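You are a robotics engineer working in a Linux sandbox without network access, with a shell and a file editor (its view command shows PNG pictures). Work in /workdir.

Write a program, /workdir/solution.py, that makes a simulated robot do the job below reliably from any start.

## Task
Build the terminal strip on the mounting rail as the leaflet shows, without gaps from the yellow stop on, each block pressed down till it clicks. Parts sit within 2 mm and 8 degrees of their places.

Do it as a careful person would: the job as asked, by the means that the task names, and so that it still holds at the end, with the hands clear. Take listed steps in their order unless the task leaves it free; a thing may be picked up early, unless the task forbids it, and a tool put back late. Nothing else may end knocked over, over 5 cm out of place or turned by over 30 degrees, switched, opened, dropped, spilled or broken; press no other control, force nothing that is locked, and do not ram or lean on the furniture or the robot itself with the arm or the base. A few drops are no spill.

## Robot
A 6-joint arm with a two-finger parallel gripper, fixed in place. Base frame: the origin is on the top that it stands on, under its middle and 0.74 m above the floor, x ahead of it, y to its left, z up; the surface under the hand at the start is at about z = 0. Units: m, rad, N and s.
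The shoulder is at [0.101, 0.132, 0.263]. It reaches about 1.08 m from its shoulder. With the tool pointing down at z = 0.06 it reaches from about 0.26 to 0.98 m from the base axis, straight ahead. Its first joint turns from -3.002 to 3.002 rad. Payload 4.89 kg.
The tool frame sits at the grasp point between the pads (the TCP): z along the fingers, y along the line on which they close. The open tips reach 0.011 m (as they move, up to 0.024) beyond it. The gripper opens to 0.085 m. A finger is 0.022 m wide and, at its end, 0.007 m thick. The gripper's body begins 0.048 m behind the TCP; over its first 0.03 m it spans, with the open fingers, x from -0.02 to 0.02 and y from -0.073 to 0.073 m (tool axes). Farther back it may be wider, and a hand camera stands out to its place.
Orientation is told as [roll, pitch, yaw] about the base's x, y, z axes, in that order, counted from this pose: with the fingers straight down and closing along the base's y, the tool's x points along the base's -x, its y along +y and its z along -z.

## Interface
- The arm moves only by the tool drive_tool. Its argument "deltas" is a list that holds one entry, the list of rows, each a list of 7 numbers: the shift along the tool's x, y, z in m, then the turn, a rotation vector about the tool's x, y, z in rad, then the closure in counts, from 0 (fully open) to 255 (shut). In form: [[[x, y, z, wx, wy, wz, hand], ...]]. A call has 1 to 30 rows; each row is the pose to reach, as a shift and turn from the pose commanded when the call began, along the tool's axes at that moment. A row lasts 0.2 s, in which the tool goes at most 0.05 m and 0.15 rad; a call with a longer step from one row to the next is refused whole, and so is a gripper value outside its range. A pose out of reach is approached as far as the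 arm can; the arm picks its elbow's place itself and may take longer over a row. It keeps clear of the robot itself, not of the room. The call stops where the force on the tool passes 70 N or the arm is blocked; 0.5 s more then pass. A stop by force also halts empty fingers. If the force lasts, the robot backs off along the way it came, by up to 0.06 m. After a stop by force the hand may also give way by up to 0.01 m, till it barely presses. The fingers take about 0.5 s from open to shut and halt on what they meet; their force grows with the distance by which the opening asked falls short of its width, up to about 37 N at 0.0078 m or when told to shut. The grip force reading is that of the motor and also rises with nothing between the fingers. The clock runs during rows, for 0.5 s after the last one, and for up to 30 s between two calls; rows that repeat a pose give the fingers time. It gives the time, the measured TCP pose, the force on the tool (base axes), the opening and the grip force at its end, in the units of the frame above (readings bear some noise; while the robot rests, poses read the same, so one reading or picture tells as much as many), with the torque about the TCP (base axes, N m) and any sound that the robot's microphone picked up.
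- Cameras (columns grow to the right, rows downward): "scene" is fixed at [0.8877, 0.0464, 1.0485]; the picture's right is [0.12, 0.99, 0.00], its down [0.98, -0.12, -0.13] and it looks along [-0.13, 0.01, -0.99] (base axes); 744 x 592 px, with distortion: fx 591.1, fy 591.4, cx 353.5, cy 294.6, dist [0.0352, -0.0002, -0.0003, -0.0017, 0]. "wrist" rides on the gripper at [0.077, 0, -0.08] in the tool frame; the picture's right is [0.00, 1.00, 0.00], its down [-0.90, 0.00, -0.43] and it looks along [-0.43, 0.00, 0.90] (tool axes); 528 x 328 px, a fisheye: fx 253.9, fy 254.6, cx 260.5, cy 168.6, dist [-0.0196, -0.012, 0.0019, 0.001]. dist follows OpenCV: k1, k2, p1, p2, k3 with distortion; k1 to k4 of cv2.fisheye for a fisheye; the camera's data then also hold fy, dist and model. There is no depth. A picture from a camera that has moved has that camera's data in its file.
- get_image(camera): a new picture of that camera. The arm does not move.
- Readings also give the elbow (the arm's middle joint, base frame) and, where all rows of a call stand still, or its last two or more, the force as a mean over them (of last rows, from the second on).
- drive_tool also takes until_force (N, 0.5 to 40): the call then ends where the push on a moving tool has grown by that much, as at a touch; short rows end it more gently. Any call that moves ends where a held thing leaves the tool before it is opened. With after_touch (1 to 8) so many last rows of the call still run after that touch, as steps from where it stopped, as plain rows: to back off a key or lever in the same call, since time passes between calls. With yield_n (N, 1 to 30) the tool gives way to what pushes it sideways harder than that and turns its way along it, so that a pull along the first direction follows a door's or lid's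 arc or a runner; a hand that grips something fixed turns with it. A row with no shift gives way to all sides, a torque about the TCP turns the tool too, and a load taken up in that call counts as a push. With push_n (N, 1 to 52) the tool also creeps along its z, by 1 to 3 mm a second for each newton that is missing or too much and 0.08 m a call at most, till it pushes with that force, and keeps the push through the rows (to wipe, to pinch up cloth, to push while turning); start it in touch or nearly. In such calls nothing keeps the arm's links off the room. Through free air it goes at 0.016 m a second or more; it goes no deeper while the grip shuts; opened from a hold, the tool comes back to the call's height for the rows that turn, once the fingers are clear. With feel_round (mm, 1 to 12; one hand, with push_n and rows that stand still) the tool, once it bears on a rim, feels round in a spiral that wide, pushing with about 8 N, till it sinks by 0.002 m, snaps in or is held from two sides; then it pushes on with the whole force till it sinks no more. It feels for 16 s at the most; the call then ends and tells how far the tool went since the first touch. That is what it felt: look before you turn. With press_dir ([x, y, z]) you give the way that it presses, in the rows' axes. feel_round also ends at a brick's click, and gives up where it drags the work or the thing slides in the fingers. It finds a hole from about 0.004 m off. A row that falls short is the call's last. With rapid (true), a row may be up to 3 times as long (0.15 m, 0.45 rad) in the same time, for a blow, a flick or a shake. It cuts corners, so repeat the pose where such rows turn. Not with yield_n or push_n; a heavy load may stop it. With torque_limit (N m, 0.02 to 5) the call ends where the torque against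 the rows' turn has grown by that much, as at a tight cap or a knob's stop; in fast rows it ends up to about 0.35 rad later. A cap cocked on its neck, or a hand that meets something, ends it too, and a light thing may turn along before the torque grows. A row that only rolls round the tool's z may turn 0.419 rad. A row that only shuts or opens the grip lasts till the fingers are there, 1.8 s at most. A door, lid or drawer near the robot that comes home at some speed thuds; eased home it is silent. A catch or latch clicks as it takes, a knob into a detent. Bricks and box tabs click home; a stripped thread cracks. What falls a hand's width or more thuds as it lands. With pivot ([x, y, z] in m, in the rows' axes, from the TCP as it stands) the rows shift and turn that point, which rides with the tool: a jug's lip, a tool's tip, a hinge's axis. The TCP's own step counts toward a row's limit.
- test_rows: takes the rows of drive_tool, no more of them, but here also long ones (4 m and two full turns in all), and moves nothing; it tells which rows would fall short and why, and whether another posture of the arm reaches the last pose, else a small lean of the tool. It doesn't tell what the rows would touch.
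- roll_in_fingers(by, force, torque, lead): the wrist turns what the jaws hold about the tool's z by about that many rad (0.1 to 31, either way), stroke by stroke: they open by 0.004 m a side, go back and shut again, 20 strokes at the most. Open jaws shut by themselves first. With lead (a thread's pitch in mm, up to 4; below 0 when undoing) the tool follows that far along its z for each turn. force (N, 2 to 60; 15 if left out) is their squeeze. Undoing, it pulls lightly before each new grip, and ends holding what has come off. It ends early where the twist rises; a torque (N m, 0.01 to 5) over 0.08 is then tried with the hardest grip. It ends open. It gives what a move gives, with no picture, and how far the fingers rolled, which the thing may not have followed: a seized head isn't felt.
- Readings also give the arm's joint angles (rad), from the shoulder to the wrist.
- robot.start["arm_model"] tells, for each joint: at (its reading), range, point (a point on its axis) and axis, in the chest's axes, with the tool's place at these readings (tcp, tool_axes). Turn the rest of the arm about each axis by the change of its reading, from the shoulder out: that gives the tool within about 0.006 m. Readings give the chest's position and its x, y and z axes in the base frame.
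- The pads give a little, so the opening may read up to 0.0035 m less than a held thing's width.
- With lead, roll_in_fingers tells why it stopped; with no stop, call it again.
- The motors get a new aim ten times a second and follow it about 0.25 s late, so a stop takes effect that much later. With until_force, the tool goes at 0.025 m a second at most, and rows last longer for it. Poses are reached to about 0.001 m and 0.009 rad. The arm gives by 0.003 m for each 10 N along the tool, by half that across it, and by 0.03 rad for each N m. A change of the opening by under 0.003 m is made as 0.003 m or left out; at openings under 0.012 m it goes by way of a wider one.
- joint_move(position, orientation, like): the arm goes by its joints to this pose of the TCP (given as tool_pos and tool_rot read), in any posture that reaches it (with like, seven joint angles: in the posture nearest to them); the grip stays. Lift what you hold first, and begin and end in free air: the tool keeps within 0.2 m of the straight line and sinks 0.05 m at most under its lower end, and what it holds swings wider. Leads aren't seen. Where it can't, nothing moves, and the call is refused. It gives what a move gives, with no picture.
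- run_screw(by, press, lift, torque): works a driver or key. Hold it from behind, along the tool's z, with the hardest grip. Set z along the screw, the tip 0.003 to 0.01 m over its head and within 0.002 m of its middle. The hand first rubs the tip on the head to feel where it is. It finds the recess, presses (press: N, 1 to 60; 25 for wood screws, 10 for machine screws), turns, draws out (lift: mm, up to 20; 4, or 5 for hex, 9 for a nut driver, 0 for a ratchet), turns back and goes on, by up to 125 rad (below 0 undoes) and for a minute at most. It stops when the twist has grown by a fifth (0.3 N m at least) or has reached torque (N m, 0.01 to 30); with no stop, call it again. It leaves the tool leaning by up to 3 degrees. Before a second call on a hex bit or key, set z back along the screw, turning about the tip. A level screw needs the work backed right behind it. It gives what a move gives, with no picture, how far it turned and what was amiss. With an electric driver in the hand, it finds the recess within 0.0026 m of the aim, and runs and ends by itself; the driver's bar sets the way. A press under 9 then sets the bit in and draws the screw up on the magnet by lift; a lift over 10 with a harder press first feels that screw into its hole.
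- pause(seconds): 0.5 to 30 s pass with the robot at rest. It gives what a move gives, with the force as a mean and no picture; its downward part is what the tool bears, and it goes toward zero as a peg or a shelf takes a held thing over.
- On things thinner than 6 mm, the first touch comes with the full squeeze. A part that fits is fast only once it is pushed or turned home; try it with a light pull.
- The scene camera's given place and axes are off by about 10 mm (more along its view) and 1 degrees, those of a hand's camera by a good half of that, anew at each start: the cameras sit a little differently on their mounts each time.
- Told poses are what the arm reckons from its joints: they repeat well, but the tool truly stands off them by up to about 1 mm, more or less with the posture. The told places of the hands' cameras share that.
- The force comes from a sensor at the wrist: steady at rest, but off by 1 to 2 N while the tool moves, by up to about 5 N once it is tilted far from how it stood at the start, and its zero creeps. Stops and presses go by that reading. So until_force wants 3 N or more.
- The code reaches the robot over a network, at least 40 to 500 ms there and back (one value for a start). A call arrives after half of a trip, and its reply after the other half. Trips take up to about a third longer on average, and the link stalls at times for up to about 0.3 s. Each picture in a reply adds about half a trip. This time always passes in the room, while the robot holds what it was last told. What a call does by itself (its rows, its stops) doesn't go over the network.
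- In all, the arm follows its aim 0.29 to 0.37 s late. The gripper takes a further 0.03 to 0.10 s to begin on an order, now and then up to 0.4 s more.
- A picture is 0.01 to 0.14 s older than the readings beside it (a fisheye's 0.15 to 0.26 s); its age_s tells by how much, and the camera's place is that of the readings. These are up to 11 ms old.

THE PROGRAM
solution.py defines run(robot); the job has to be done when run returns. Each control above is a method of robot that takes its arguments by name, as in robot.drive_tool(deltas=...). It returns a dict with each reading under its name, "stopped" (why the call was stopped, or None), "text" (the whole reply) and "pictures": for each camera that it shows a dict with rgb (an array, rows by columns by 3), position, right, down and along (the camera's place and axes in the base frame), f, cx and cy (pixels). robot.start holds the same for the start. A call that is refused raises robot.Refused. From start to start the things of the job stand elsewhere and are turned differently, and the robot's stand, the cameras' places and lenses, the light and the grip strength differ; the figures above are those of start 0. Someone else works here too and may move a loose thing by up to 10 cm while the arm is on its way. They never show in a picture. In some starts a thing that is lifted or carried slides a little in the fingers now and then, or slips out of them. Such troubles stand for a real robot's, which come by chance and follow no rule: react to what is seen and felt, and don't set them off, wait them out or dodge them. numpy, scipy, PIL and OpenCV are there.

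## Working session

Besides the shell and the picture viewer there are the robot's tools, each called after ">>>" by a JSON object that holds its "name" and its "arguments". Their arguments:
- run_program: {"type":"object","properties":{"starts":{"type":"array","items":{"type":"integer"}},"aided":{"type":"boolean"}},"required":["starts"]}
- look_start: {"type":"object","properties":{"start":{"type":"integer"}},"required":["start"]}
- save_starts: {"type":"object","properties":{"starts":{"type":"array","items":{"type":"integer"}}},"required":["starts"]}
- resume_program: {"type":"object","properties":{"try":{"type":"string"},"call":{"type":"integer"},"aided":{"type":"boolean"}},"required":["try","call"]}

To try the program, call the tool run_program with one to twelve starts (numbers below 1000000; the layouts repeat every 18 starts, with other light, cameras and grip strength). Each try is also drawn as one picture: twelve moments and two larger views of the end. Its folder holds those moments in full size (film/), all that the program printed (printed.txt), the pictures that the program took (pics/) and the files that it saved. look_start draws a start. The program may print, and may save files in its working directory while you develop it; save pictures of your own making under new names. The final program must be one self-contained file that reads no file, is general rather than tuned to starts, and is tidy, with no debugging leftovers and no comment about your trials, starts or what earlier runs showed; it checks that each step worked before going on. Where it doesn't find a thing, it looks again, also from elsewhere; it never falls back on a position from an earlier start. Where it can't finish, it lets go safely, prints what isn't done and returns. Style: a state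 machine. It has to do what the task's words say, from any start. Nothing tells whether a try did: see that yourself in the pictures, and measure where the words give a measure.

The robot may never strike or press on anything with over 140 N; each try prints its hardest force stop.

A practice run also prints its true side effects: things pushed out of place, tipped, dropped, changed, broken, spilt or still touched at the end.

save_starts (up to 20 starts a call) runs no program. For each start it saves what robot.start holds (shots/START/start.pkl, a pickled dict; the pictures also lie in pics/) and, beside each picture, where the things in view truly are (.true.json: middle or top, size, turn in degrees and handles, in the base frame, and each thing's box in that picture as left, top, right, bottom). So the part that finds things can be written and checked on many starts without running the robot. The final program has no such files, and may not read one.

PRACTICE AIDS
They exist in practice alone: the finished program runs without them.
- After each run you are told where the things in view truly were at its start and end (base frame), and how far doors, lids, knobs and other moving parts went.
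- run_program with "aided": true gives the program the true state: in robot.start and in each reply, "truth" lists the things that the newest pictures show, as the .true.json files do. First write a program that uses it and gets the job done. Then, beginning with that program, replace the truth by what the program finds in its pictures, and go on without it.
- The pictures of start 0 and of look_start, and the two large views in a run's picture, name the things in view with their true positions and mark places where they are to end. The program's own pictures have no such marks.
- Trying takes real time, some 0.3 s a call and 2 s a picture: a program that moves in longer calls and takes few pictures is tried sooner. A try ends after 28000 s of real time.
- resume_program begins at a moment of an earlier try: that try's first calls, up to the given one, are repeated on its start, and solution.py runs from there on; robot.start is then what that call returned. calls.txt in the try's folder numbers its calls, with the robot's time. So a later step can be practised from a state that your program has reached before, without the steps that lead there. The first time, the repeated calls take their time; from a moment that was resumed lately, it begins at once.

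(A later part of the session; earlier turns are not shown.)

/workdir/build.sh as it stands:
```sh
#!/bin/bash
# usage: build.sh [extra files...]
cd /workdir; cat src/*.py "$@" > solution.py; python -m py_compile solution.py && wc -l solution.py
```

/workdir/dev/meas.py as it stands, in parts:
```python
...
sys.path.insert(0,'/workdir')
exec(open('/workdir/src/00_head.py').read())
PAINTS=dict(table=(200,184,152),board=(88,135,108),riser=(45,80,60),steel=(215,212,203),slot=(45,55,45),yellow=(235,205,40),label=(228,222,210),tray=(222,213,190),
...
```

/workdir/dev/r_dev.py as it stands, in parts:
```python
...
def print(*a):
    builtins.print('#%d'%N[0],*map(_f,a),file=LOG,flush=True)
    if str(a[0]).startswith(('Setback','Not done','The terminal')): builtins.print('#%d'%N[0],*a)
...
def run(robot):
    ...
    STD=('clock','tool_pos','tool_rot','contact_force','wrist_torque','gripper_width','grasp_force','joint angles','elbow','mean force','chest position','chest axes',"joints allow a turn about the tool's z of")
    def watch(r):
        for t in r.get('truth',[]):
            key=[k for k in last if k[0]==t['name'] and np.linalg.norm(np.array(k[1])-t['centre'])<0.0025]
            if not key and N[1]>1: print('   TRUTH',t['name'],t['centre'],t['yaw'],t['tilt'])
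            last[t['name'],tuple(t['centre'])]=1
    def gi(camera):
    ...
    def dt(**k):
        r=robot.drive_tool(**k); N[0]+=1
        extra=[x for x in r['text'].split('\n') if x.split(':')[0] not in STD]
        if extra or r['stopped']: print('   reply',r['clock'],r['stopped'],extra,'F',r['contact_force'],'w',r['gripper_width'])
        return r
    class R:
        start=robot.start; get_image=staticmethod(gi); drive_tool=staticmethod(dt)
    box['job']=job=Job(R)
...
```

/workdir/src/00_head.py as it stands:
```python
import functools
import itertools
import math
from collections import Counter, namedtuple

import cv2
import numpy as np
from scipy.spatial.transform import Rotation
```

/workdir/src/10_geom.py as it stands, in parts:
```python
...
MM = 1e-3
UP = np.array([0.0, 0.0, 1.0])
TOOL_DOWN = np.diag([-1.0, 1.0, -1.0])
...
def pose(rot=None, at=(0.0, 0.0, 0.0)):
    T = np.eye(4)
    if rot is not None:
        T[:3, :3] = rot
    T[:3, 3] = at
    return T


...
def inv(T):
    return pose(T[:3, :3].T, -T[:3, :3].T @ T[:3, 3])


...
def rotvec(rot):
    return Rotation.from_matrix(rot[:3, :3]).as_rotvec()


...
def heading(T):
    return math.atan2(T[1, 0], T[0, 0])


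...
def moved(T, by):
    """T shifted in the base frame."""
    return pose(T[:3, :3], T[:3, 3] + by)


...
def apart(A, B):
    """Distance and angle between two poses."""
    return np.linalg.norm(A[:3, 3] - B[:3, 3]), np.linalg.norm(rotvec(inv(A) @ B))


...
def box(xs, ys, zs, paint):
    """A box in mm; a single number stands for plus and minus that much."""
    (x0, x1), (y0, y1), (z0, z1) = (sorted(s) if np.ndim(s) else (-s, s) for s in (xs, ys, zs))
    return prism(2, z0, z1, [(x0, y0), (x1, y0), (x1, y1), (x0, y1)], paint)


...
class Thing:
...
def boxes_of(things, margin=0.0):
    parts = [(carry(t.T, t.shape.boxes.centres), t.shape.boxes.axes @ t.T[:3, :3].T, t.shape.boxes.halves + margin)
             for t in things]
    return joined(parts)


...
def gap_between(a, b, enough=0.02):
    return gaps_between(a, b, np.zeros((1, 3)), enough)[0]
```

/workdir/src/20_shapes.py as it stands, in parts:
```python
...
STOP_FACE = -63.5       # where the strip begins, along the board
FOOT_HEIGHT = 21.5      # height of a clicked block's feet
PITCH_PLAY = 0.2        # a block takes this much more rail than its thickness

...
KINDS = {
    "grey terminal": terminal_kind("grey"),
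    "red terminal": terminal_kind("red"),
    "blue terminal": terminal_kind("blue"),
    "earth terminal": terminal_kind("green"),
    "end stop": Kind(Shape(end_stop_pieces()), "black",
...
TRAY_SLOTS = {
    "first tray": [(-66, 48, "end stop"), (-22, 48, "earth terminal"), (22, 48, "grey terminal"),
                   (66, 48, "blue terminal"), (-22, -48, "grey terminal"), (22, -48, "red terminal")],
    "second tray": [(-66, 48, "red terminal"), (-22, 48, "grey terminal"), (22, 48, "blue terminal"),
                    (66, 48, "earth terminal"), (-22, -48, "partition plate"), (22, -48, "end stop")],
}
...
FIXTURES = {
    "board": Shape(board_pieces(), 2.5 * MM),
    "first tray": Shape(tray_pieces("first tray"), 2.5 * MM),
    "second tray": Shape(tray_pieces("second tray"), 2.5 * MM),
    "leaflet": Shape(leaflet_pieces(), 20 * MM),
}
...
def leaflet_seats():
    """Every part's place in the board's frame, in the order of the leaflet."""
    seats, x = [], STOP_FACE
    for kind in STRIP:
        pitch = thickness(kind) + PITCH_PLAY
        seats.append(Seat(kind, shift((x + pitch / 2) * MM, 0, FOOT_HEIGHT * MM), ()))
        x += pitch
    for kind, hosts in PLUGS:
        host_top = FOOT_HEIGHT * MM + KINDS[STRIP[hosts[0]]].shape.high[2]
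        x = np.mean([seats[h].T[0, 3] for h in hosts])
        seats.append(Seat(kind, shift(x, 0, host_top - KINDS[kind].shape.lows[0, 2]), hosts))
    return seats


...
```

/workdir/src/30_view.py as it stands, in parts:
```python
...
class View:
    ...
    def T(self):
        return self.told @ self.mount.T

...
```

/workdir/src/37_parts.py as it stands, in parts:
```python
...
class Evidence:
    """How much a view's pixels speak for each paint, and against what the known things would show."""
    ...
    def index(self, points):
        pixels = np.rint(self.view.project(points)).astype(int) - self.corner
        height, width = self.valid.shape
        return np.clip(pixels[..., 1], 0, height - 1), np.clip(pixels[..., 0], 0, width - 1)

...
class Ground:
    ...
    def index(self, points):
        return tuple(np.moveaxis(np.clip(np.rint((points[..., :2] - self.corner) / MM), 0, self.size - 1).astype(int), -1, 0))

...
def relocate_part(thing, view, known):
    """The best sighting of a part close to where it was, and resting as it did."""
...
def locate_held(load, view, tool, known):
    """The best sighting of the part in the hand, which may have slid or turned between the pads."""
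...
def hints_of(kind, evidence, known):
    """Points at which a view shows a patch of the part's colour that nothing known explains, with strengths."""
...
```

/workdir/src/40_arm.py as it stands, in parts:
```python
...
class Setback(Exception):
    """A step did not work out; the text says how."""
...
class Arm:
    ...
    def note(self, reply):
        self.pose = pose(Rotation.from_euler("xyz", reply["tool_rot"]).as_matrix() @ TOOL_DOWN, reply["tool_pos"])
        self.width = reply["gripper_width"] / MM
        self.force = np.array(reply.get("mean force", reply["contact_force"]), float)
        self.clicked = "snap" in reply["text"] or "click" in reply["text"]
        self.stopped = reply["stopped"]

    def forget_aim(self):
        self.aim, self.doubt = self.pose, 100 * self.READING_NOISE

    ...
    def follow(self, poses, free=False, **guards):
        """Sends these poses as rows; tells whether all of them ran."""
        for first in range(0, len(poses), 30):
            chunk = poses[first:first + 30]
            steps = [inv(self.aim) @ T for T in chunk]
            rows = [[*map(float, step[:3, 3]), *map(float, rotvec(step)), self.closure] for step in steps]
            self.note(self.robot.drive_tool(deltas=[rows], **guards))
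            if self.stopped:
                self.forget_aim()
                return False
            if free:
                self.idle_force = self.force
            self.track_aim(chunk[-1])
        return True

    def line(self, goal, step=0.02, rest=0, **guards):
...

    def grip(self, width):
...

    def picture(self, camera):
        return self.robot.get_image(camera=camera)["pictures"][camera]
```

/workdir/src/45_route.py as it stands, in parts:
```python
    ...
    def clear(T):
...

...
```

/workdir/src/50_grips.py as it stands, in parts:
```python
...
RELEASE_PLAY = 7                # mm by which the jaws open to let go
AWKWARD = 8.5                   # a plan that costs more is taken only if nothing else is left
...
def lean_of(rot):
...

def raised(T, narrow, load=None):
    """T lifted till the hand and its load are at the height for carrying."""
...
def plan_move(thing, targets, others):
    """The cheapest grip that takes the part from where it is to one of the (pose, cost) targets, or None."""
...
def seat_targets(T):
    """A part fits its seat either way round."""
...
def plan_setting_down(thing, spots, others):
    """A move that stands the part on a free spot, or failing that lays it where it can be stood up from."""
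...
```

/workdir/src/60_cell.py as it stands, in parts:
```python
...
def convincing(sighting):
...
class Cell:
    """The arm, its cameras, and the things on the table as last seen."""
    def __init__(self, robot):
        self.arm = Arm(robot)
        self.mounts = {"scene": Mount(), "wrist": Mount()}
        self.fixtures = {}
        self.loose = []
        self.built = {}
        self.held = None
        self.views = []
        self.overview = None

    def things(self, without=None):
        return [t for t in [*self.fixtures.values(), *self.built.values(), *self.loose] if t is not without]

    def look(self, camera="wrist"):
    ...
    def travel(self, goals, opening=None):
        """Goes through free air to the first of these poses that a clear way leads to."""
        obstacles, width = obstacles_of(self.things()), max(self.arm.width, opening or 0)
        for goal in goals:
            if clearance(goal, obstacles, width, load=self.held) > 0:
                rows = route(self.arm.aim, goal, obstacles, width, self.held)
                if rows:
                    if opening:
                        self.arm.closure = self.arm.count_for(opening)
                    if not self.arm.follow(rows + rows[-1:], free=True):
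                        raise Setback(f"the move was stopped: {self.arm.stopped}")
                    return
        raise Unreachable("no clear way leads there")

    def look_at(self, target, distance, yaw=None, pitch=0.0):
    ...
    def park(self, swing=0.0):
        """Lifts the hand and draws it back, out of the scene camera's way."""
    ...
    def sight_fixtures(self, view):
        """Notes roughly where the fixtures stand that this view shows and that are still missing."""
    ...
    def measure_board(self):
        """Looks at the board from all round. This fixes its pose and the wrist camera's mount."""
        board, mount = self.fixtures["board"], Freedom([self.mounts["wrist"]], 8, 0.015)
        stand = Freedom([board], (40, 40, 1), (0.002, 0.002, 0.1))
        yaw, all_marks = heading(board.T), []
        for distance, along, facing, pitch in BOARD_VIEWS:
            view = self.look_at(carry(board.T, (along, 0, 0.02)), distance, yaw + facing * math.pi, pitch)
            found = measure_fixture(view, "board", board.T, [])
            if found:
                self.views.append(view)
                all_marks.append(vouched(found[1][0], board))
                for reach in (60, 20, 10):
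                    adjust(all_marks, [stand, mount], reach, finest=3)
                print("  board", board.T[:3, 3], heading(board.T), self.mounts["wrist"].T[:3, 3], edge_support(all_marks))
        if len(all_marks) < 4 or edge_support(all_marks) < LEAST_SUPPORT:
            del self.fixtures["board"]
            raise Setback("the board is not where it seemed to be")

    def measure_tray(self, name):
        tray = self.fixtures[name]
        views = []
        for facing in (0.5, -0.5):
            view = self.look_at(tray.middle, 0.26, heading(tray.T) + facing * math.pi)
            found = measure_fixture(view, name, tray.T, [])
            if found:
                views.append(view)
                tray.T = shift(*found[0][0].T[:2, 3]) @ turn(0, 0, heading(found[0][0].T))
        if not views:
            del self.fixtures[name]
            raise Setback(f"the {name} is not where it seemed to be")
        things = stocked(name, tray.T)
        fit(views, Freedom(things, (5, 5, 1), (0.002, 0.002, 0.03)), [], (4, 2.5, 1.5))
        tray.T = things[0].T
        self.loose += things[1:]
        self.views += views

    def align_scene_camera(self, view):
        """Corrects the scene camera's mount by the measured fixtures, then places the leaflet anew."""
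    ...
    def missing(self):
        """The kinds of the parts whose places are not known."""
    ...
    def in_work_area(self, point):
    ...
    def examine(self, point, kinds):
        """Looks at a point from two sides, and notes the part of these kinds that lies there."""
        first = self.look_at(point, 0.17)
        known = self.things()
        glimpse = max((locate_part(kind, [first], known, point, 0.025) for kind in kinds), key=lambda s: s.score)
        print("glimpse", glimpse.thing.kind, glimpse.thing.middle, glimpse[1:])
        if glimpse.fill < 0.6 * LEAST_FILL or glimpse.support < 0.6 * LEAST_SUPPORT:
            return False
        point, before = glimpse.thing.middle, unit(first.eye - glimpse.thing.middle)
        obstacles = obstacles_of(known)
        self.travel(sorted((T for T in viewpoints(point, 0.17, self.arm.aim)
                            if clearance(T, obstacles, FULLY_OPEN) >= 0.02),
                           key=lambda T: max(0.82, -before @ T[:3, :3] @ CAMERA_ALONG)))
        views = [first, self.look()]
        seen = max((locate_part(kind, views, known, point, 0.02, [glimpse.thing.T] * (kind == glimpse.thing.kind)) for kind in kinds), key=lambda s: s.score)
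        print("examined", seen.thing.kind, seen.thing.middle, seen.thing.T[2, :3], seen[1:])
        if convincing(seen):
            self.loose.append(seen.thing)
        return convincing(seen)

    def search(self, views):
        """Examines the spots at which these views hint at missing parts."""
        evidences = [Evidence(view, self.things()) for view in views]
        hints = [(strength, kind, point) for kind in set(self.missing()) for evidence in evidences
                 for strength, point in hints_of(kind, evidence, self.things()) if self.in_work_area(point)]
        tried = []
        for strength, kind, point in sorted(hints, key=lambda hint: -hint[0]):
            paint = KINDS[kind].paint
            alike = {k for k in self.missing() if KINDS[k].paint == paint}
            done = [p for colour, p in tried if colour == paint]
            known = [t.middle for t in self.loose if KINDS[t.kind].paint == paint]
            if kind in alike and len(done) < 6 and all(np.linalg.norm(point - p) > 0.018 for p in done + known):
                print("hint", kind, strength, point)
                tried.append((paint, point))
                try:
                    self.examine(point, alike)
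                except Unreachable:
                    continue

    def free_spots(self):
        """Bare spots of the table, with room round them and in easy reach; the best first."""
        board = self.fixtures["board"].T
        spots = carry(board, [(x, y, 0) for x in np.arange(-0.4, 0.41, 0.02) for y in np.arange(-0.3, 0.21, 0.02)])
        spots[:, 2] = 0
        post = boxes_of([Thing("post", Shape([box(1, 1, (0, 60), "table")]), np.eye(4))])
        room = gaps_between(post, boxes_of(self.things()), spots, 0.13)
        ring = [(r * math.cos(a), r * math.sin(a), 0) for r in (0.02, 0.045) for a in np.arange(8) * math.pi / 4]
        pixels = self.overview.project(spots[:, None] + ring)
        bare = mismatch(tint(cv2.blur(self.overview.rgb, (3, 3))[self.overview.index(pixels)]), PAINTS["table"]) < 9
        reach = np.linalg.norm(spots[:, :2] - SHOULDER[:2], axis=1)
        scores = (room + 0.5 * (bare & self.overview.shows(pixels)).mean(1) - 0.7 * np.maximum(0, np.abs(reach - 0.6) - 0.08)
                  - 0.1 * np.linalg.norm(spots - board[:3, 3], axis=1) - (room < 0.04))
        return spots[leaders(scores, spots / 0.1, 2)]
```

View /workdir/v/a.png

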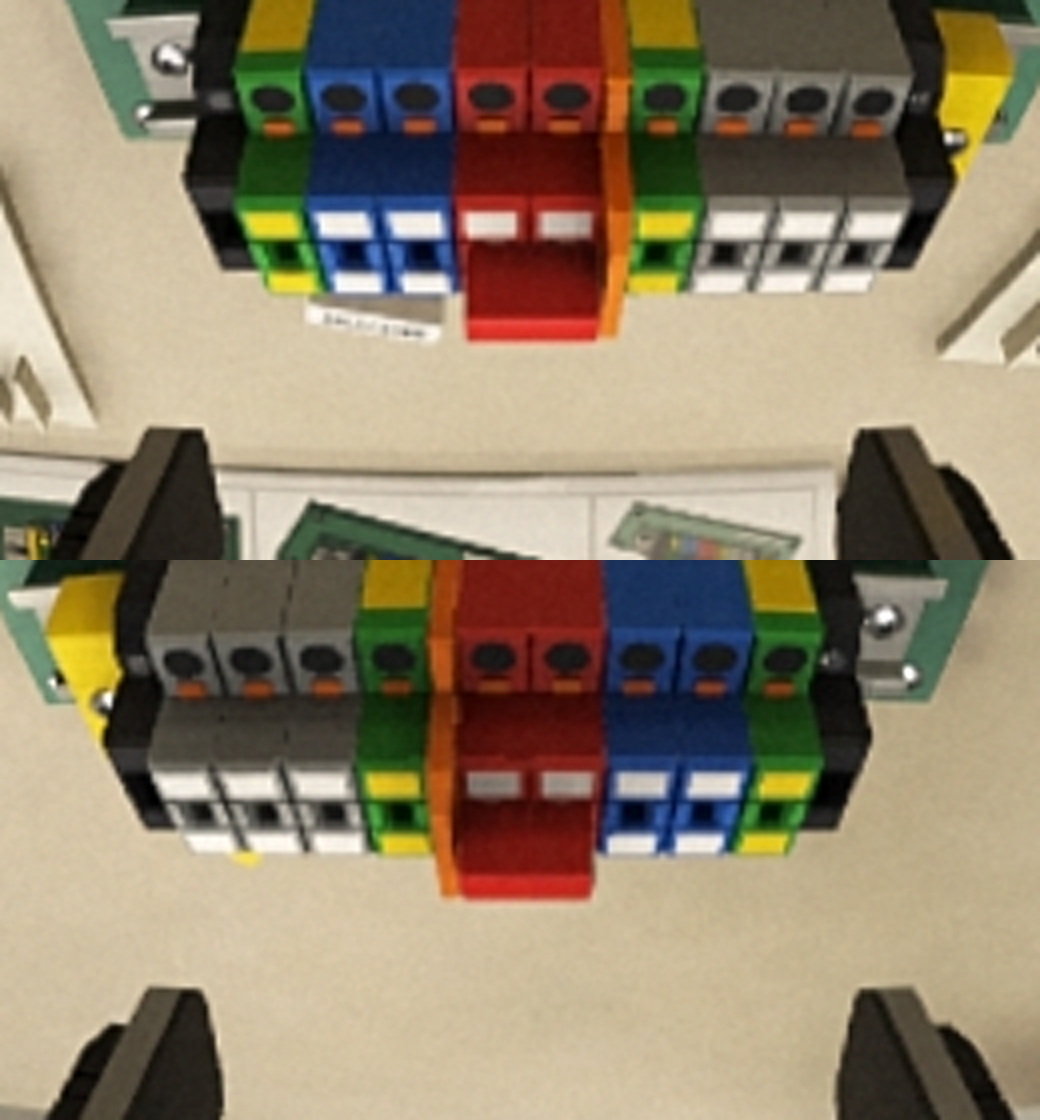

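```bash
cd /workdir; python - <<'EOF'
p='src/20_shapes.py'; s=open(p).read()
s=s.replace("FOOT_HEIGHT = 21.5      # height of a clicked block's feet\n","FOOT_HEIGHT = 21.8      # height of a clicked block's feet\nPLUG_DEPTH = 13.1       # how far a jumper or marker goes into its slot\n")
s=s.replace("host_top - KINDS[kind].shape.lows[0, 2]","host_top - PLUG_DEPTH * MM")
open(p,'w').write(s)

p='src/40_arm.py'; s=open(p).read()
s=s.replace('''            self.note(self.robot.drive_tool(deltas=[rows], **guards))
            if self.stopped:
                self.forget_aim()
                return False
''','''            try:
                self.note(self.robot.drive_tool(deltas=[rows], **guards))
            except self.robot.Refused as refusal:
                raise Setback(f"a move was refused: {refusal}") from refusal
            if self.stopped or "push_n" in guards:
                self.forget_aim()
                return False
''')
s=s.replace('''    def picture(self, camera):''','''    def feel_round(self, radius, force):
        """Bears down and feels round in a spiral (mm) for a way to sink in."""
        down = [float(c) for c in -UP @ self.aim[:3, :3]]
        self.follow([self.aim] * 3, push_n=force, feel_round=radius, press_dir=down)

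    def bearing(self):
        """The force with which the tool bears down."""
        return (self.force - self.idle_force)[2]

    def picture(self, camera):''')
open(p,'w').write(s)

p='src/60_cell.py'; s=open(p).read()
s=s.replace('''        self.views = []
        self.overview = None
''','''        self.overview = None
        self.just_seen = None
        self.dismissed = []
''')
s=s.replace("                self.views.append(view)\n","").replace("        self.views += views\n","")
s=s.replace('''        if convincing(seen):
            self.loose.append(seen.thing)
        return convincing(seen)
''','''        if convincing(seen):
            self.loose.append(seen.thing)
            self.just_seen = seen.thing
        return convincing(seen)
''')
a=s.index("    def search(self, views):"); b=s.index("    def free_spots")
s=s[:a]+'''    def follow_hints(self, view, most):
        """Examines up to so many spots of each colour at which this view hints at missing parts."""
        known = self.things()
        evidence = Evidence(view, known)
        hints = [(strength, KINDS[kind].paint, point) for kind in set(self.missing())
                 for strength, point in hints_of(kind, evidence, known) if self.in_work_area(point)]
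        tries = Counter()
        for strength, paint, point in sorted(hints, key=lambda hint: -hint[0]):
            alike = {kind for kind in self.missing() if KINDS[kind].paint == paint}
            done = [p for colour, p in self.dismissed if colour == paint]
            done += [t.middle for t in self.loose if KINDS[t.kind].paint == paint and t not in known]
            if alike and tries[paint] < most and all(np.linalg.norm(point - p) > 0.018 for p in done):
                print("hint", paint, strength, point)
                tries[paint] += 1
                with contextlib.suppress(Unreachable):
                    if self.examine(point, alike):
                        continue
                self.dismissed.append((paint, point))

    def sweep_points(self):
        """Points that cover the work area, when each is looked at from high above."""
        board = self.fixtures["board"].T
        points = [self.fixtures[name].middle for name in ("board", *TRAY_SLOTS)]
        return points + list(carry(board, [(x, y, 0) for x in (-0.4, -0.14, 0.14, 0.4) for y in (-0.2, 0.12)]))

'''+s[b:]
s=s.replace('''        """Goes through free air to the first of these poses that a clear way leads to."""
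''','''        """Goes through free air to the first of these poses that a clear way leads to."""
        self.just_seen = None
''')
open(p,'w').write(s)
p='src/00_head.py'; s=open(p).read()
s="import contextlib\n"+s
open(p,'w').write(s)
EOF
cat > src/70_job.py <<'EOF'
# ---------------------------------------------------------- the state machine

GUARD = 7.0             # N; a push that ends an approach
HARDEST_PUSH = 32.0     # N, for clicking a block in
SIDE_GAP = 4 * MM       # a block comes down this far from its neighbour
MOST_SETBACKS = 16      # with no part added to the strip in between
MOST_TRIES = 3          # to fit a part with one and the same grip


class Job:
    """Each state is a method that does one step, checks it, and returns the next state."""

    def __init__(self, robot):
        self.cell = Cell(robot)
        self.arm = self.cell.arm
        self.seat = None        # the seat that the part in work is for; None if it is only cleared away
        self.plan = None
        self.lost_at = None     # where a missing part was last known to be
        self.setbacks = 0
        self.searches = 0
        self.tries = 0

    def run(self):
        state = self.sight
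        while state:
            print("STATE", state.__name__)
            try:
                state = state()
            except Setback as setback:
                print(f"Setback: {setback}")
                self.setbacks += 1
                state = self.recover if self.setbacks <= MOST_SETBACKS else self.give_up

    def seat_pose(self, index):
        return self.cell.fixtures["board"].T @ SEATS[index].T

    def next_seat(self):
        return min(set(range(len(SEATS))) - set(self.cell.built), default=None)

    # Finding things

    def sight(self):
        cell = self.cell
        for swing in (0.0, 0.9, -1.8):
            cell.park(swing)
            cell.overview = cell.look("scene")
            cell.sight_fixtures(cell.overview)
            if len(cell.fixtures) == len(FIXTURES):
                return self.measure
        raise Setback("the board, a tray or the leaflet is not to be seen")

    def measure(self):
        cell = self.cell
        cell.measure_board()
        for name in TRAY_SLOTS:
            cell.measure_tray(name)
        cell.align_scene_camera(cell.overview)
        cell.follow_hints(cell.overview, 5)
        return self.choose

    def search(self):
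        """Looks for missing parts: where they were lost, then from the scene camera, then all over."""
        cell = self.cell
        cell.dismissed.clear()
        if self.lost_at is not None:
            with contextlib.suppress(Unreachable):
                cell.follow_hints(cell.look_at(self.lost_at, 0.27), 2)
            self.lost_at = None
        if cell.missing():
            cell.park((0.0, 0.7, -0.7)[self.searches % 3])
            self.searches += 1
            cell.overview = cell.look("scene")
            cell.follow_hints(cell.overview, 4)
        for point in cell.sweep_points():
            if cell.missing():
                with contextlib.suppress(Unreachable):
                    cell.follow_hints(cell.look_at(point, 0.32, 2.4 * self.searches), 1)
        if cell.missing():
            raise Setback("cannot find the " + ", ".join(cell.missing()))
        return self.choose

    def lose(self, part, why):
        """Forgets where the part is."""
        if part is self.cell.held:
            self.cell.held, self.lost_at = None, self.arm.pose[:3, 3] * (1, 1, 0) + 0.02 * UP
        else:
            self.cell.loose.remove(part)
            self.lost_at = part.middle
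        return Setback(why)

    # Deciding what to move

    def plan_for(self, part):
        """The plan that brings this part to the seat in work, or nearer to it."""
        others = self.cell.things(without=part)
        direct = None if self.seat is None else plan_move(part, seat_targets(self.seat_pose(self.seat)), others)
        if direct and direct.cost < AWKWARD:
            return direct
        aside = plan_setting_down(part, self.cell.free_spots(), others)
        return aside._replace(cost=aside.cost + AWKWARD) if aside else direct

    def in_the_way(self):
        """Loose parts that lie where the strip is still to grow."""
        to_come = [Thing(seat.kind, KINDS[seat.kind].shape, self.seat_pose(k))
                   for k, seat in enumerate(SEATS) if k not in self.cell.built]
        return [t for t in self.cell.loose if gap_between(boxes_of([t]), boxes_of(to_come)) < 0.015]

    def choose(self):
        if self.next_seat() is None:
            return self.finish
        if self.cell.missing():
            return self.search
        blocking = self.in_the_way()
        self.seat = None if blocking else self.next_seat()
        parts = blocking or [t for t in self.cell.loose if t.kind == SEATS[self.seat].kind]
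        plans = [plan for plan in map(self.plan_for, parts) if plan]
        if not plans:
            raise self.lose(parts[0], f"there is no way to take the {parts[0].kind}")
        self.plan = min(plans, key=lambda plan: plan.cost)
        return self.pick if self.plan.thing is self.cell.just_seen else self.inspect

    def inspect(self):
        """A last look at the part from close by, since it may have been moved."""
        cell, part = self.cell, self.plan.thing
        tool = part.T @ inv(self.plan.hold)
        view = cell.look_at(part.middle, 0.17, heading(tool @ pose(TOOL_DOWN)))
        seen = relocate_part(part, view, cell.things(without=part))
        print("inspect", part.kind, (seen.thing.middle - part.middle) / MM, apart(seen.thing.T, part.T)[1], seen[1:])
        if not convincing(seen) or np.linalg.norm(seen.thing.middle - part.middle) > 4 * MM:
            raise self.lose(part, f"the {part.kind} is not where it was")
        part.T = seen.thing.T
        self.plan = self.plan_for(part)
        if not self.plan:
            raise self.lose(part, f"there is no way to take the {part.kind}")
        return self.pick

    # Moving it

    def check_grip(self):
        if not (-4 < self.arm.width - self.plan.width < 2.5 and self.arm.width > 1):
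            raise self.lose(self.cell.held, f"the {self.plan.thing.kind} is not between the jaws")

    def pick(self):
        cell, arm, plan = self.cell, self.arm, self.plan
        part, load = plan.thing, Thing(plan.thing.kind, plan.thing.shape, plan.hold)
        tool = part.T @ inv(plan.hold)
        print("plan", part.kind, plan.width, inv(plan.hold)[:3, 3] / MM, lean_of(tool[:3, :3]), lean_of((plan.target @ inv(plan.hold))[:3, :3]), plan.cost, plan.target[:3, 3])
        cell.travel([raised(tool, plan.opening)], plan.opening)
        if not arm.line(tool, step=0.005, rest=1, until_force=GUARD):
            raise self.lose(part, f"the hand met something on its way down to the {part.kind}")
        hold = inv(arm.pose) @ part.T
        hold[1, 3] = plan.hold[1, 3]
        arm.grip(0)
        print("gripped", arm.width, arm.force - arm.idle_force)
        cell.loose.remove(part)
        cell.held, self.tries = Thing(part.kind, part.shape, pose(plan.hold[:3, :3], hold[:3, 3])), 0
        self.check_grip()
        cell.look()
        if not (arm.line(moved(tool, 0.02 * UP), step=0.007) and arm.line(raised(tool, plan.width, load))):
            raise Setback(f"the {part.kind} does not come free")
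        self.check_grip()
        return self.carry

    def bound_for_seat(self):
        return self.seat is not None and np.linalg.norm(self.plan.target[:3, 3] - self.seat_pose(self.seat)[:3, 3]) < MM

    def carry(self):
        """Brings the part over its place, and looks how it sits in the hand."""
        cell, arm, held = self.cell, self.arm, self.cell.held
        cell.travel([raised(self.plan.target @ inv(held.T), self.plan.width, held)])
        self.check_grip()
        seen = locate_held(held, cell.look(), arm.pose, cell.things())
        now = inv(arm.pose) @ seen.thing.T
        print("held", held.kind, (carry(now, held.shape.middle) - held.middle) / MM, rotvec(now @ inv(held.T)), seen[1:])
        self.tries += 1
        if not self.bound_for_seat():
            return self.set_down
        return self.plug_in if SEATS[self.seat].hosts else self.click_in

    def lower(self, T):
        if not self.arm.line(T, step=0.005, until_force=GUARD):
            raise Setback(f"the {self.cell.held.kind} met something on its way down")
        self.check_grip()

    def click_in(self):
        """Lowers a block beside its neighbour, closes the gap, and presses till it clicks."""
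        cell, arm, held = self.cell, self.arm, self.cell.held
        along = cell.fixtures["board"].T[:3, 0]
        tool = moved(self.plan.target @ inv(held.T), 0.3 * MM * along)
        for height, gap in ((0.05, SIDE_GAP), (0.01, SIDE_GAP), (0.01, 0), (0.003, 0)):
            self.lower(moved(tool, height * UP + gap * along))
        for depth in (3, 6, 8, 10, 12):
            pressed = arm.line(moved(tool, -depth * MM * UP), step=0.003)
            print("push", depth, arm.force - arm.idle_force, (arm.pose[:3, 3] - tool[:3, 3]) / MM, arm.clicked)
            if arm.clicked or not pressed or arm.bearing() > HARDEST_PUSH:
                break
        if not arm.clicked:
            raise Setback(f"the {held.kind} did not click")
        return self.release

    def plug_in(self):
        """Lowers a jumper or marker into its slot till it rests there."""
        arm, held = self.arm, self.cell.held
        tool = self.plan.target @ inv(held.T)
        self.lower(moved(tool, (PLUG_DEPTH + 5) * MM * UP))
        if not arm.line(moved(tool, 3 * MM * UP), step=0.003, until_force=4):
            print("rim", arm.force - arm.idle_force, (arm.pose[:3, 3] - tool[:3, 3]) / MM)
            arm.feel_round(3, GUARD)
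            print("felt", arm.force - arm.idle_force, (arm.pose[:3, 3] - tool[:3, 3]) / MM)
            tool[:2, 3] = arm.pose[:2, 3]
        for depth in (1.5, 3.5, 5.5):
            if arm.pose[2, 3] - tool[2, 3] < 6 * MM and arm.bearing() < 5:
                arm.line(moved(tool, -depth * MM * UP), step=0.002, rest=1)
                print("push", depth, arm.force - arm.idle_force, (arm.pose[:3, 3] - tool[:3, 3]) / MM, arm.clicked)
        if arm.pose[2, 3] - tool[2, 3] > 3 * MM:
            raise Setback(f"the {held.kind} does not go into its slot")
        return self.release

    def set_down(self):
        arm = self.arm
        tool = self.plan.target @ inv(self.cell.held.T)
        self.lower(moved(tool, 3 * MM * UP))
        for height in (1, 0, -1, -2, -3):
            arm.line(moved(tool, height * MM * UP), rest=2)
            print("down", height, arm.force - arm.idle_force, (arm.pose[:3, 3] - tool[:3, 3]) / MM)
            if arm.bearing() > 1.5:
                break
        return self.release

    def release(self):
        cell, arm, held = self.cell, self.arm, self.cell.held
        if arm.bearing() > 3:
            arm.line(arm.pose, step=0.004)
        arm.grip(self.plan.width + RELEASE_PLAY)
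        cell.held, placed = None, Thing(held.kind, held.shape, self.plan.target)
        if self.bound_for_seat():
            cell.built[self.seat], self.setbacks = placed, 0
        else:
            cell.loose.append(placed)
        if not arm.line(moved(arm.aim, 0.02 * UP), step=0.007) or not arm.line(raised(arm.aim, arm.width)):
            raise Setback("the hand was stopped while it drew back")
        return self.choose

    # Setbacks and ends

    def recover(self):
        cell, arm = self.cell, self.arm
        if not cell.held and arm.closure == 255:
            arm.grip(max(arm.width, self.plan.width) + RELEASE_PLAY)
        arm.line(raised(arm.aim, arm.width, cell.held), step=0.01, free=True)
        if cell.held and self.tries >= MOST_TRIES:
            return self.give_up
        return self.carry if cell.held else self.choose

    def give_up(self):
        print("Not done")

    def finish(self):
        self.cell.look_at(self.cell.fixtures["board"].middle, 0.22, heading(self.cell.fixtures["board"].T) + 1.57)
        self.cell.park()
        print("The terminal strip is built.")


def run(robot):
    Job(robot).run()
EOF
python - <<'EOF'
p='/workdir/dev/r_dev.py'; s=open(p).read()
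s=s.replace("watch(r)\n        pic","""watch(r)
        if c.held and r.get('truth'):
            m=carry(c.arm.pose,c.held.middle); t=min(r['truth'],key=lambda t:np.linalg.norm(m-t['centre']))
            print('   INHAND',t['name'],np.round((t['centre']-m)@c.arm.pose[:3,:3]/MM,1)+0.0,'tilt',t['tilt'],round(math.degrees(math.acos(min(1,(c.arm.pose@c.held.T)[2,2])))))
        pic""")
s=s.replace("start=robot.start;","start=robot.start; Refused=robot.Refused;")
s=s.replace("    def watch(r):\n        for t in r.get('truth',[]):\n","    def watch(r):\n        for t in r.get('truth',[]):\n            if t['centre'][2]>0.1: continue\n")
s=s.replace("if extra or r['stopped']: print('   reply',r['clock'],r['stopped'],extra,","if extra or r['stopped']: print('   reply',r['clock'],[x[:150] for x in extra],")
s=s.replace("if not key and N[1]>1:","if not key and N[1]>1 and not any(np.linalg.norm(b.middle-t['centre'])<0.0016 for b in box['job'].cell.built.values()):")
open(p,'w').write(s)
EOF
./build.sh dev/r_dev.py
```

```text
1893 solution.py
```

>>> {"name": "run_program", "arguments": {"starts": [2,3,4,5], "aided": true}}

```text
start 2: the program ran to its end; ended at 557 s after 356 calls; force stops 0; side effects: none; picture: runs/018_start2/film.png
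truly, at the start (base frame, m): jumper bridge middle [0.848, -0.43, 0.014], turned 35.0 degrees; white group marker middle [0.446, -0.436, 0.015], turned 72.0 degrees; jumper bridge middle [0.381, -0.223, 0.014], turned 178.0 degrees; yellow group marker middle [0.573, -0.271, 0.015], turned -137.0 degrees; end stop middle [0.798, -0.488, 0.03], turned 170.0 degrees; grey terminal middle [0.712, -0.473, 0.033], turned 170.0 degrees; grey terminal middle [0.771, -0.386, 0.033], turned 170.0 degrees; grey terminal middle [0.247, -0.512, 0.033], turned 170.0 degrees; earth terminal middle [0.755, -0.48, 0.033], turned 170.0 degrees; partition plate middle [0.263, -0.418, 0.037], turned 170.0 degrees; red terminal middle [0.728, -0.378, 0.033], turned 170.0 degrees; red terminal middle [0.29, -0.52, 0.033], turned 170.0 degrees; blue terminal middle [0.668, -0.465, 0.033], turned 170.0 degrees; blue terminal middle [0.204, -0.505, 0.033], turned 170.0 degrees; earth terminal middle [0.16, -0.497, 0.033], turned 170.0 degrees; end stop middle [0.22, -0.41, 0.03], turned 170.0 degrees
truly, at the end (base frame, m): jumper bridge middle [0.488, -0.34, 0.072], turned 0.0 degrees; white group marker middle [0.558, -0.34, 0.067], turned 180.0 degrees; jumper bridge middle [0.464, -0.34, 0.072], turned 0.0 degrees; yellow group marker middle [0.434, -0.34, 0.067], turned -180.0 degrees; end stop middle [0.558, -0.34, 0.044], turned -179.0 degrees; grey terminal middle [0.547, -0.34, 0.046], turned -180.0 degrees; grey terminal middle [0.535, -0.34, 0.046], turned -180.0 degrees; grey terminal middle [0.523, -0.34, 0.046], turned -180.0 degrees; earth terminal middle [0.51, -0.34, 0.046], turned -180.0 degrees; partition plate middle [0.502, -0.34, 0.051], turned -180.0 degrees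; red terminal middle [0.494, -0.34, 0.046], turned 180.0 degrees; red terminal middle [0.482, -0.34, 0.046], turned 180.0 degrees; blue terminal middle [0.47, -0.34, 0.046], turned 180.0 degrees; blue terminal middle [0.457, -0.34, 0.046], turned 180.0 degrees; earth terminal middle [0.445, -0.34, 0.046], turned 180.0 degrees; end stop middle [0.434, -0.34, 0.044], turned 0.0 degrees
#356 The terminal strip is built.

start 3: the program ran to its end; ended at 629 s after 369 calls; force stops 0; side effects: none; picture: runs/018_start3/film.png
truly, at the start (base frame, m): jumper bridge middle [0.683, 0.667, 0.022], turned 177.0 degrees; white group marker middle [0.657, 0.374, 0.015], turned -10.0 degrees; jumper bridge middle [0.406, 0.356, 0.014], turned 151.0 degrees; yellow group marker middle [0.532, 0.305, 0.015], turned 21.0 degrees; end stop middle [0.739, 0.607, 0.03], turned -120.0 degrees; grey terminal middle [0.695, 0.531, 0.033], turned -120.0 degrees; grey terminal middle [0.633, 0.617, 0.033], turned -120.0 degrees; grey terminal middle [0.389, 0.196, 0.033], turned -136.0 degrees; earth terminal middle [0.717, 0.569, 0.033], turned -120.0 degrees; partition plate middle [0.323, 0.266, 0.037], turned -136.0 degrees; red terminal middle [0.612, 0.578, 0.033], turned -120.0 degrees; red terminal middle [0.421, 0.226, 0.033], turned -136.0 degrees; blue terminal middle [0.674, 0.493, 0.033], turned -120.0 degrees; blue terminal middle [0.357, 0.166, 0.033], turned -136.0 degrees; earth terminal middle [0.325, 0.135, 0.033], turned -136.0 degrees; end stop middle [0.291, 0.235, 0.03], turned -136.0 degrees
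truly, at the end (base frame, m): jumper bridge middle [0.498, 0.37, 0.072], turned 45.0 degrees; white group marker middle [0.565, 0.437, 0.067], turned 45.0 degrees; jumper bridge middle [0.515, 0.388, 0.072], turned 45.0 degrees; yellow group marker middle [0.477, 0.349, 0.067], turned 45.0 degrees; end stop middle [0.477, 0.349, 0.044], turned -135.0 degrees; grey terminal middle [0.556, 0.429, 0.046], turned -134.0 degrees; grey terminal middle [0.548, 0.421, 0.046], turned -135.0 degrees; grey terminal middle [0.539, 0.412, 0.046], turned -135.0 degrees; earth terminal middle [0.531, 0.403, 0.046], turned -135.0 degrees; partition plate middle [0.525, 0.397, 0.051], turned -135.0 degrees; red terminal middle [0.519, 0.392, 0.046], turned -135.0 degrees; red terminal middle [0.51, 0.383, 0.046], turned -135.0 degrees; blue terminal middle [0.502, 0.374, 0.046], turned -135.0 degrees; blue terminal middle [0.493, 0.366, 0.046], turned -135.0 degrees; earth terminal middle [0.484, 0.357, 0.046], turned -135.0 degrees; end stop middle [0.564, 0.437, 0.044], turned -135.0 degrees
#369 The terminal strip is built.

start 4: the program ran to its end; ended at 669 s after 407 calls; force stops 0; side effects: none; picture: runs/018_start4/film.png
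truly, at the start (base frame, m): jumper bridge middle [0.585, 0.486, 0.014], turned 100.0 degrees; white group marker middle [0.445, 0.339, 0.015], turned -102.0 degrees; jumper bridge middle [0.551, 0.216, 0.014], turned -62.0 degrees; yellow group marker middle [0.506, 0.438, 0.015], turned 174.0 degrees; end stop middle [0.798, 0.628, 0.03], turned -119.0 degrees; grey terminal middle [0.755, 0.551, 0.033], turned -119.0 degrees; grey terminal middle [0.693, 0.636, 0.033], turned -119.0 degrees; grey terminal middle [0.411, 0.161, 0.033], turned -142.0 degrees; earth terminal middle [0.777, 0.589, 0.033], turned -119.0 degrees; partition plate middle [0.352, 0.237, 0.037], turned -142.0 degrees; red terminal middle [0.671, 0.597, 0.033], turned -119.0 degrees; red terminal middle [0.446, 0.188, 0.033], turned -142.0 degrees; blue terminal middle [0.734, 0.512, 0.033], turned -119.0 degrees; blue terminal middle [0.376, 0.134, 0.033], turned -142.0 degrees; earth terminal middle [0.341, 0.107, 0.033], turned -142.0 degrees; end stop middle [0.317, 0.21, 0.03], turned -142.0 degrees
truly, at the end (base frame, m): jumper bridge middle [0.551, 0.352, 0.072], turned -135.0 degrees; white group marker middle [0.6, 0.401, 0.067], turned -135.0 degrees; jumper bridge middle [0.533, 0.335, 0.072], turned 45.0 degrees; yellow group marker middle [0.512, 0.314, 0.067], turned -135.0 degrees; end stop middle [0.512, 0.314, 0.044], turned -135.0 degrees; grey terminal middle [0.592, 0.394, 0.046], turned -135.0 degrees; grey terminal middle [0.583, 0.385, 0.046], turned -135.0 degrees; grey terminal middle [0.575, 0.377, 0.046], turned -135.0 degrees; earth terminal middle [0.52, 0.322, 0.046], turned -135.0 degrees; partition plate middle [0.56, 0.362, 0.051], turned -135.0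 degrees; red terminal middle [0.554, 0.356, 0.046], turned -135.0 degrees; red terminal middle [0.546, 0.348, 0.046], turned -135.0 degrees; blue terminal middle [0.537, 0.339, 0.046], turned -135.0 degrees; blue terminal middle [0.528, 0.33, 0.046], turned -135.0 degrees; earth terminal middle [0.566, 0.368, 0.046], turned -135.0 degrees; end stop middle [0.6, 0.402, 0.044], turned -135.0 degrees
#251 Setback: the earth terminal does not come free
#253 Setback: the earth terminal is not between the jaws
#305 Setback: the end stop is not where it was
#407 The terminal strip is built.

start 5: the program ran to its end; ended at 663 s after 333 calls; force stops 0; side effects: none; picture: runs/018_start5/film.png
truly, at the start (base frame, m): jumper bridge middle [0.276, -0.812, 0.014], turned -118.0 degrees; white group marker middle [0.29, -0.574, 0.015], turned -137.0 degrees; jumper bridge middle [0.337, -0.451, 0.014], turned -163.0 degrees; yellow group marker middle [0.422, -0.337, 0.015], turned -55.0 degrees; end stop middle [0.463, -0.868, 0.03], turned 95.0 degrees; grey terminal middle [0.456, -0.781, 0.033], turned 95.0 degrees; grey terminal middle [0.555, -0.816, 0.033], turned 95.0 degrees; grey terminal middle [0.34, -0.306, 0.033], turned 124.0 degrees; earth terminal middle [0.459, -0.825, 0.033], turned 95.0 degrees; partition plate middle [0.419, -0.252, 0.037], turned 124.0 degrees; red terminal middle [0.551, -0.772, 0.033], turned 95.0 degrees; red terminal middle [0.365, -0.343, 0.033], turned 124.0 degrees; blue terminal middle [0.452, -0.737, 0.033], turned 95.0 degrees; blue terminal middle [0.315, -0.27, 0.033], turned 124.0 degrees; earth terminal middle [0.29, -0.234, 0.033], turned 124.0 degrees; end stop middle [0.394, -0.216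, 0.03], turned 124.0 degrees
truly, at the end (base frame, m): jumper bridge middle [0.276, -0.812, 0.014], turned -118.0 degrees; white group marker middle [0.29, -0.574, 0.015], turned -137.0 degrees; jumper bridge middle [0.337, -0.451, 0.014], turned -163.0 degrees; yellow group marker middle [0.422, -0.337, 0.015], turned -55.0 degrees; end stop middle [0.463, -0.868, 0.03], turned 95.0 degrees; grey terminal middle [0.41, -0.597, 0.046], turned 90.0 degrees; grey terminal middle [0.41, -0.573, 0.046], turned -90.0 degrees; grey terminal middle [0.41, -0.585, 0.046], turned 90.0 degrees; earth terminal middle [0.41, -0.495, 0.046], turned 90.0 degrees; partition plate middle [0.41, -0.552, 0.051], turned 90.0 degrees; red terminal middle [0.41, -0.532, 0.046], turned 90.0 degrees; red terminal middle [0.41, -0.544, 0.046], turned 90.0 degrees; blue terminal middle [0.41, -0.52, 0.046], turned 90.0 degrees; blue terminal middle [0.41, -0.507, 0.046], turned 89.0 degrees; earth terminal middle [0.41, -0.56, 0.046], turned -90.0 degrees; end stop middle [0.41, -0.608, 0.044], turned 90.0 degrees
#108 Setback: the grey terminal is not where it was
#315 Setback: the end stop is not where it was
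#318 Setback: no clear way leads there
#319 Setback: no clear way leads there
#320 Setback: no clear way leads there
#321 Setback: no clear way leads there
#322 Setback: no clear way leads there
#323 Setback: no clear way leads there
#324 Setback: no clear way leads there
#325 Setback: no clear way leads there
#326 Setback: no clear way leads there
#327 Setback: no clear way leads there
#328 Setback: no clear way leads there
#329 Setback: no clear way leads there
#330 Setback: no clear way leads there
#331 Setback: no clear way leads there
#332 Setback: no clear way leads there
#333 Setback: no clear way leads there
#333 Not done
```

```bash
cd /workdir; for s in 2 3 4 5; do echo == $s; grep INHAND runs/018_start$s/log.txt | awk '{$1="";$2="";print}' | sed 's/terminal//; s/group marker//; s/ bridge//' | paste - - | cut -c1-130 | awk 'NR%1==0' ; done | head -80
```

```text
== 2
  end stop [-0.2 -0.1 0. ] tilt 1 0	  end stop [0.1 0. 0. ] tilt 1 0
  grey  [-0.5 0.1 -0.5] tilt 0 0	  grey  [-0.2 -0.3 -0.3] tilt 0 0
  grey  [-0.5 0.1 -0.4] tilt 0 0	  grey  [-0.5 -0.4 0.4] tilt 1 0
  grey  [-0.1 0.3 -0.3] tilt 0 0	  grey  [ 0.4 -0.1 -0.4] tilt 0 0
  earth  [ 0.3 0.5 -0.4] tilt 0 0	  earth  [ 0.6 -0.2 0.3] tilt 1 0
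  partition plate [-0.5 0.5 0.3] tilt 0 0	  partition plate [-0.1 0. -0.2] tilt 0 0
  red  [ 0.2 -0.2 -0.5] tilt 0 0	  red  [-0.6 -0.2 -0.1] tilt 0 0
  red  [-0.4 0.4 -0.2] tilt 0 0	  red  [ 0. -0.1 0.4] tilt 1 0
  blue  [-0.1 0.2 -0.3] tilt 0 0	  blue  [ 0.1 -0.1 0.5] tilt 0 0
  blue  [ 0. -0.5 -0.1] tilt 0 0	  blue  [-1.1 -0.1 1. ] tilt 1 0
  earth  [ 0.6 0. -0.7] tilt 0 0	  earth  [ 0.2 -0.6 0.4] tilt 0 0
  end stop [-0.2 -0.2 0.5] tilt 0 0	  end stop [-0.7 -0.1 0.6] tilt 0 0
  jumper [-0.9 -0.1 0.1] tilt 0 0	  jumper [-0.7 0.2 0.2] tilt 0 0
  jumper [-1. 0. 0.] tilt 0 0	  jumper [-0.9 -0.4 -0.1] tilt 0 0
  white  [-0.6 0.3 -0.5] tilt 1 0	  white  [-1.2 0.7 0.1] tilt 1 0
  yellow  [-0.1 0.2 -0.5] tilt 1 0	  yellow  [ 0.1 0. -0.3] tilt 0 0
== 3
  end stop [-0.4 -0.2 -0.8] tilt 0 0	  end stop [-0.4 0.7 0.1] tilt 0 0
  grey  [ 0.1 0.4 -0.6] tilt 0 0	  grey  [ 0.1 -0.1 0.4] tilt 0 0
  grey  [ 0.2 -0.2 -0.6] tilt 0 0	  grey  [-0.3 0.5 -0.1] tilt 0 0
  grey  [-0.2 0.4 -1. ] tilt 0 0	  grey  [ 0.7 0.7 -0.4] tilt 0 0
  earth  [ 0.1 0.9 -0.4] tilt 0 0	  earth  [ 0.9 0.6 -0.5] tilt 0 0
  partition plate [ 0.6 0.4 -0.8] tilt 0 0	  partition plate [ 0.7 1. -0.7] tilt 0 0
  red  [ 0.1 0.6 -0.5] tilt 0 0	  red  [0.9 0.4 0.2] tilt 0 0
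  red  [ 0.9 0.4 -0.8] tilt 0 0	  red  [0.2 0.6 0.1] tilt 0 0
  blue  [ 0.1 0.5 -0.5] tilt 0 0	  blue  [ 0.3 0.8 -0.5] tilt 0 0
  blue  [ 0.2 0.4 -1. ] tilt 0 0	  blue  [ 1.1 -0.3 -0.6] tilt 0 0
  earth  [ 0.2 0.3 -1. ] tilt 0 0	  earth  [ 0.8 0.2 -0.2] tilt 0 0
  end stop [ 0.4 -0.3 0. ] tilt 0 0	  end stop [0.8 0.6 0.1] tilt 0 0
  jumper [0.9 0.6 0. ] tilt 1 0	  jumper [0.8 0.2 0. ] tilt 0 0
  jumper [1.4 0.7 0.2] tilt 1 0	  jumper [ 0.8 -0.1 -0.2] tilt 1 0
  white  [ 0.7 0.1 -0.4] tilt 1 0	  white  [0.9 0.7 0.2] tilt 1 0
  yellow  [ 1.1 0.2 -0.5] tilt 1 0	  yellow  [0.1 0.4 0.8] tilt 1 0
== 4
  end stop [-1.6 -0.8 -0.4] tilt 0 0	  end stop [-1.6 -0.8 -0.1] tilt 0 0
  grey  [-0.1 -0.5 -0.1] tilt 0 0	  grey  [-1. -0.8 -0.2] tilt 0 0
  grey  [-1.5 -0.5 -0.4] tilt 0 0	  grey  [-1.7 -0.6 0.2] tilt 0 0
  grey  [-1. -0.5 -1. ] tilt 0 0	  grey  [-1.5 -0.8 -0.4] tilt 1 1
  earth  [-0.6 -0.4 -1. ] tilt 0 0	  earth  [-1.2 -0.5 0.1] tilt 1 0
  partition plate [-0.8 0.5 -0.4] tilt 0 0	  partition plate [-0.6 0.1 -0.7] tilt 0 0
  red  [-0.9 -0.6 -0.2] tilt 0 0	  red  [-0.9 -0.5 0.4] tilt 0 0
  red  [-0.9 -0.3 -0.7] tilt 0 0	  red  [-1.4 -1.1 -0.2] tilt 0 0
  blue  [ 0. -0.7 -0.3] tilt 0 0	  blue  [-1.2 -0.5 -0.3] tilt 0 0
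  blue  [-1. -1.2 -0.9] tilt 0 0	  blue  [-1. -1.1 -0.4] tilt 1 0
  earth  [-0.4 -1.2 -0.2] tilt 0 0	  earth  [-0.2 -0.4 -0.1] tilt 23 23
  earth  [0.1 0.1 0.3] tilt 0 0	  earth  [ 1.1 -0.1 -0.3] tilt 0 0
  earth  [ 0. -0.2 0.5] tilt 0 0	  end stop [-1.8 -1.1 -0.5] tilt 3 0
  end stop [-1.7 -0.3 -1.2] tilt 3 0	  jumper [ 0.2 -0.5 0.3] tilt 0 0
  jumper [ 0.2 0.4 -0.3] tilt 0 0	  jumper [-0.5 1.1 0.1] tilt 2 0
  jumper [-0.1 -0.8 0.4] tilt 1 0	  white  [-1.1 -0.5 -0.6] tilt 1 0
  white  [-0.8 -0.3 -0.4] tilt 1 0	  yellow  [ 0.7 1.2 -0.5] tilt 1 0
  yellow  [-0.1 0.3 0.4] tilt 1 0	
== 5
  end stop [-0.3 0.4 -0.5] tilt 0 0	  end stop [-0.3 0.7 -0.5] tilt 0 0
  grey  [ 0. 0. -0.8] tilt 0 0	  grey  [-0.2 -0.3 -0.7] tilt 0 0
  grey  [ 0.4 -0.3 -0.5] tilt 0 0	  grey  [-0.5 -0.3 0.3] tilt 1 0
  grey  [ 0. 0.5 -0.7] tilt 0 0	  grey  [ 0.5 -0.1 0.2] tilt 0 0
  earth  [ 0. -0.2 -0.7] tilt 0 0	  earth  [-0.1 0.3 -0.3] tilt 1 1
  partition plate [-0.2 -0.1 -0.3] tilt 1 0	  partition plate [-0.5 -0.7 -0.9] tilt 1 0
  red  [ 0.5 -0.4 -0.4] tilt 0 0	  red  [-0.7 0.1 -0.6] tilt 0 0
  red  [-0.3 -0.4 -0.9] tilt 0 0	  red  [ 0. -0.7 -0.7] tilt 1 0
  blue  [-0.3 0.3 -0.8] tilt 0 0	  blue  [-0.9 -0.1 -0.5] tilt 0 0
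  blue  [-0.9 -0.2 -0.5] tilt 0 0	  blue  [-0.6 -0.1 -0.2] tilt 0 0
  earth  [-0.5 -0.1 -0.6] tilt 0 0	  earth  [-0.1 -0.7 0.2] tilt 1 0
```

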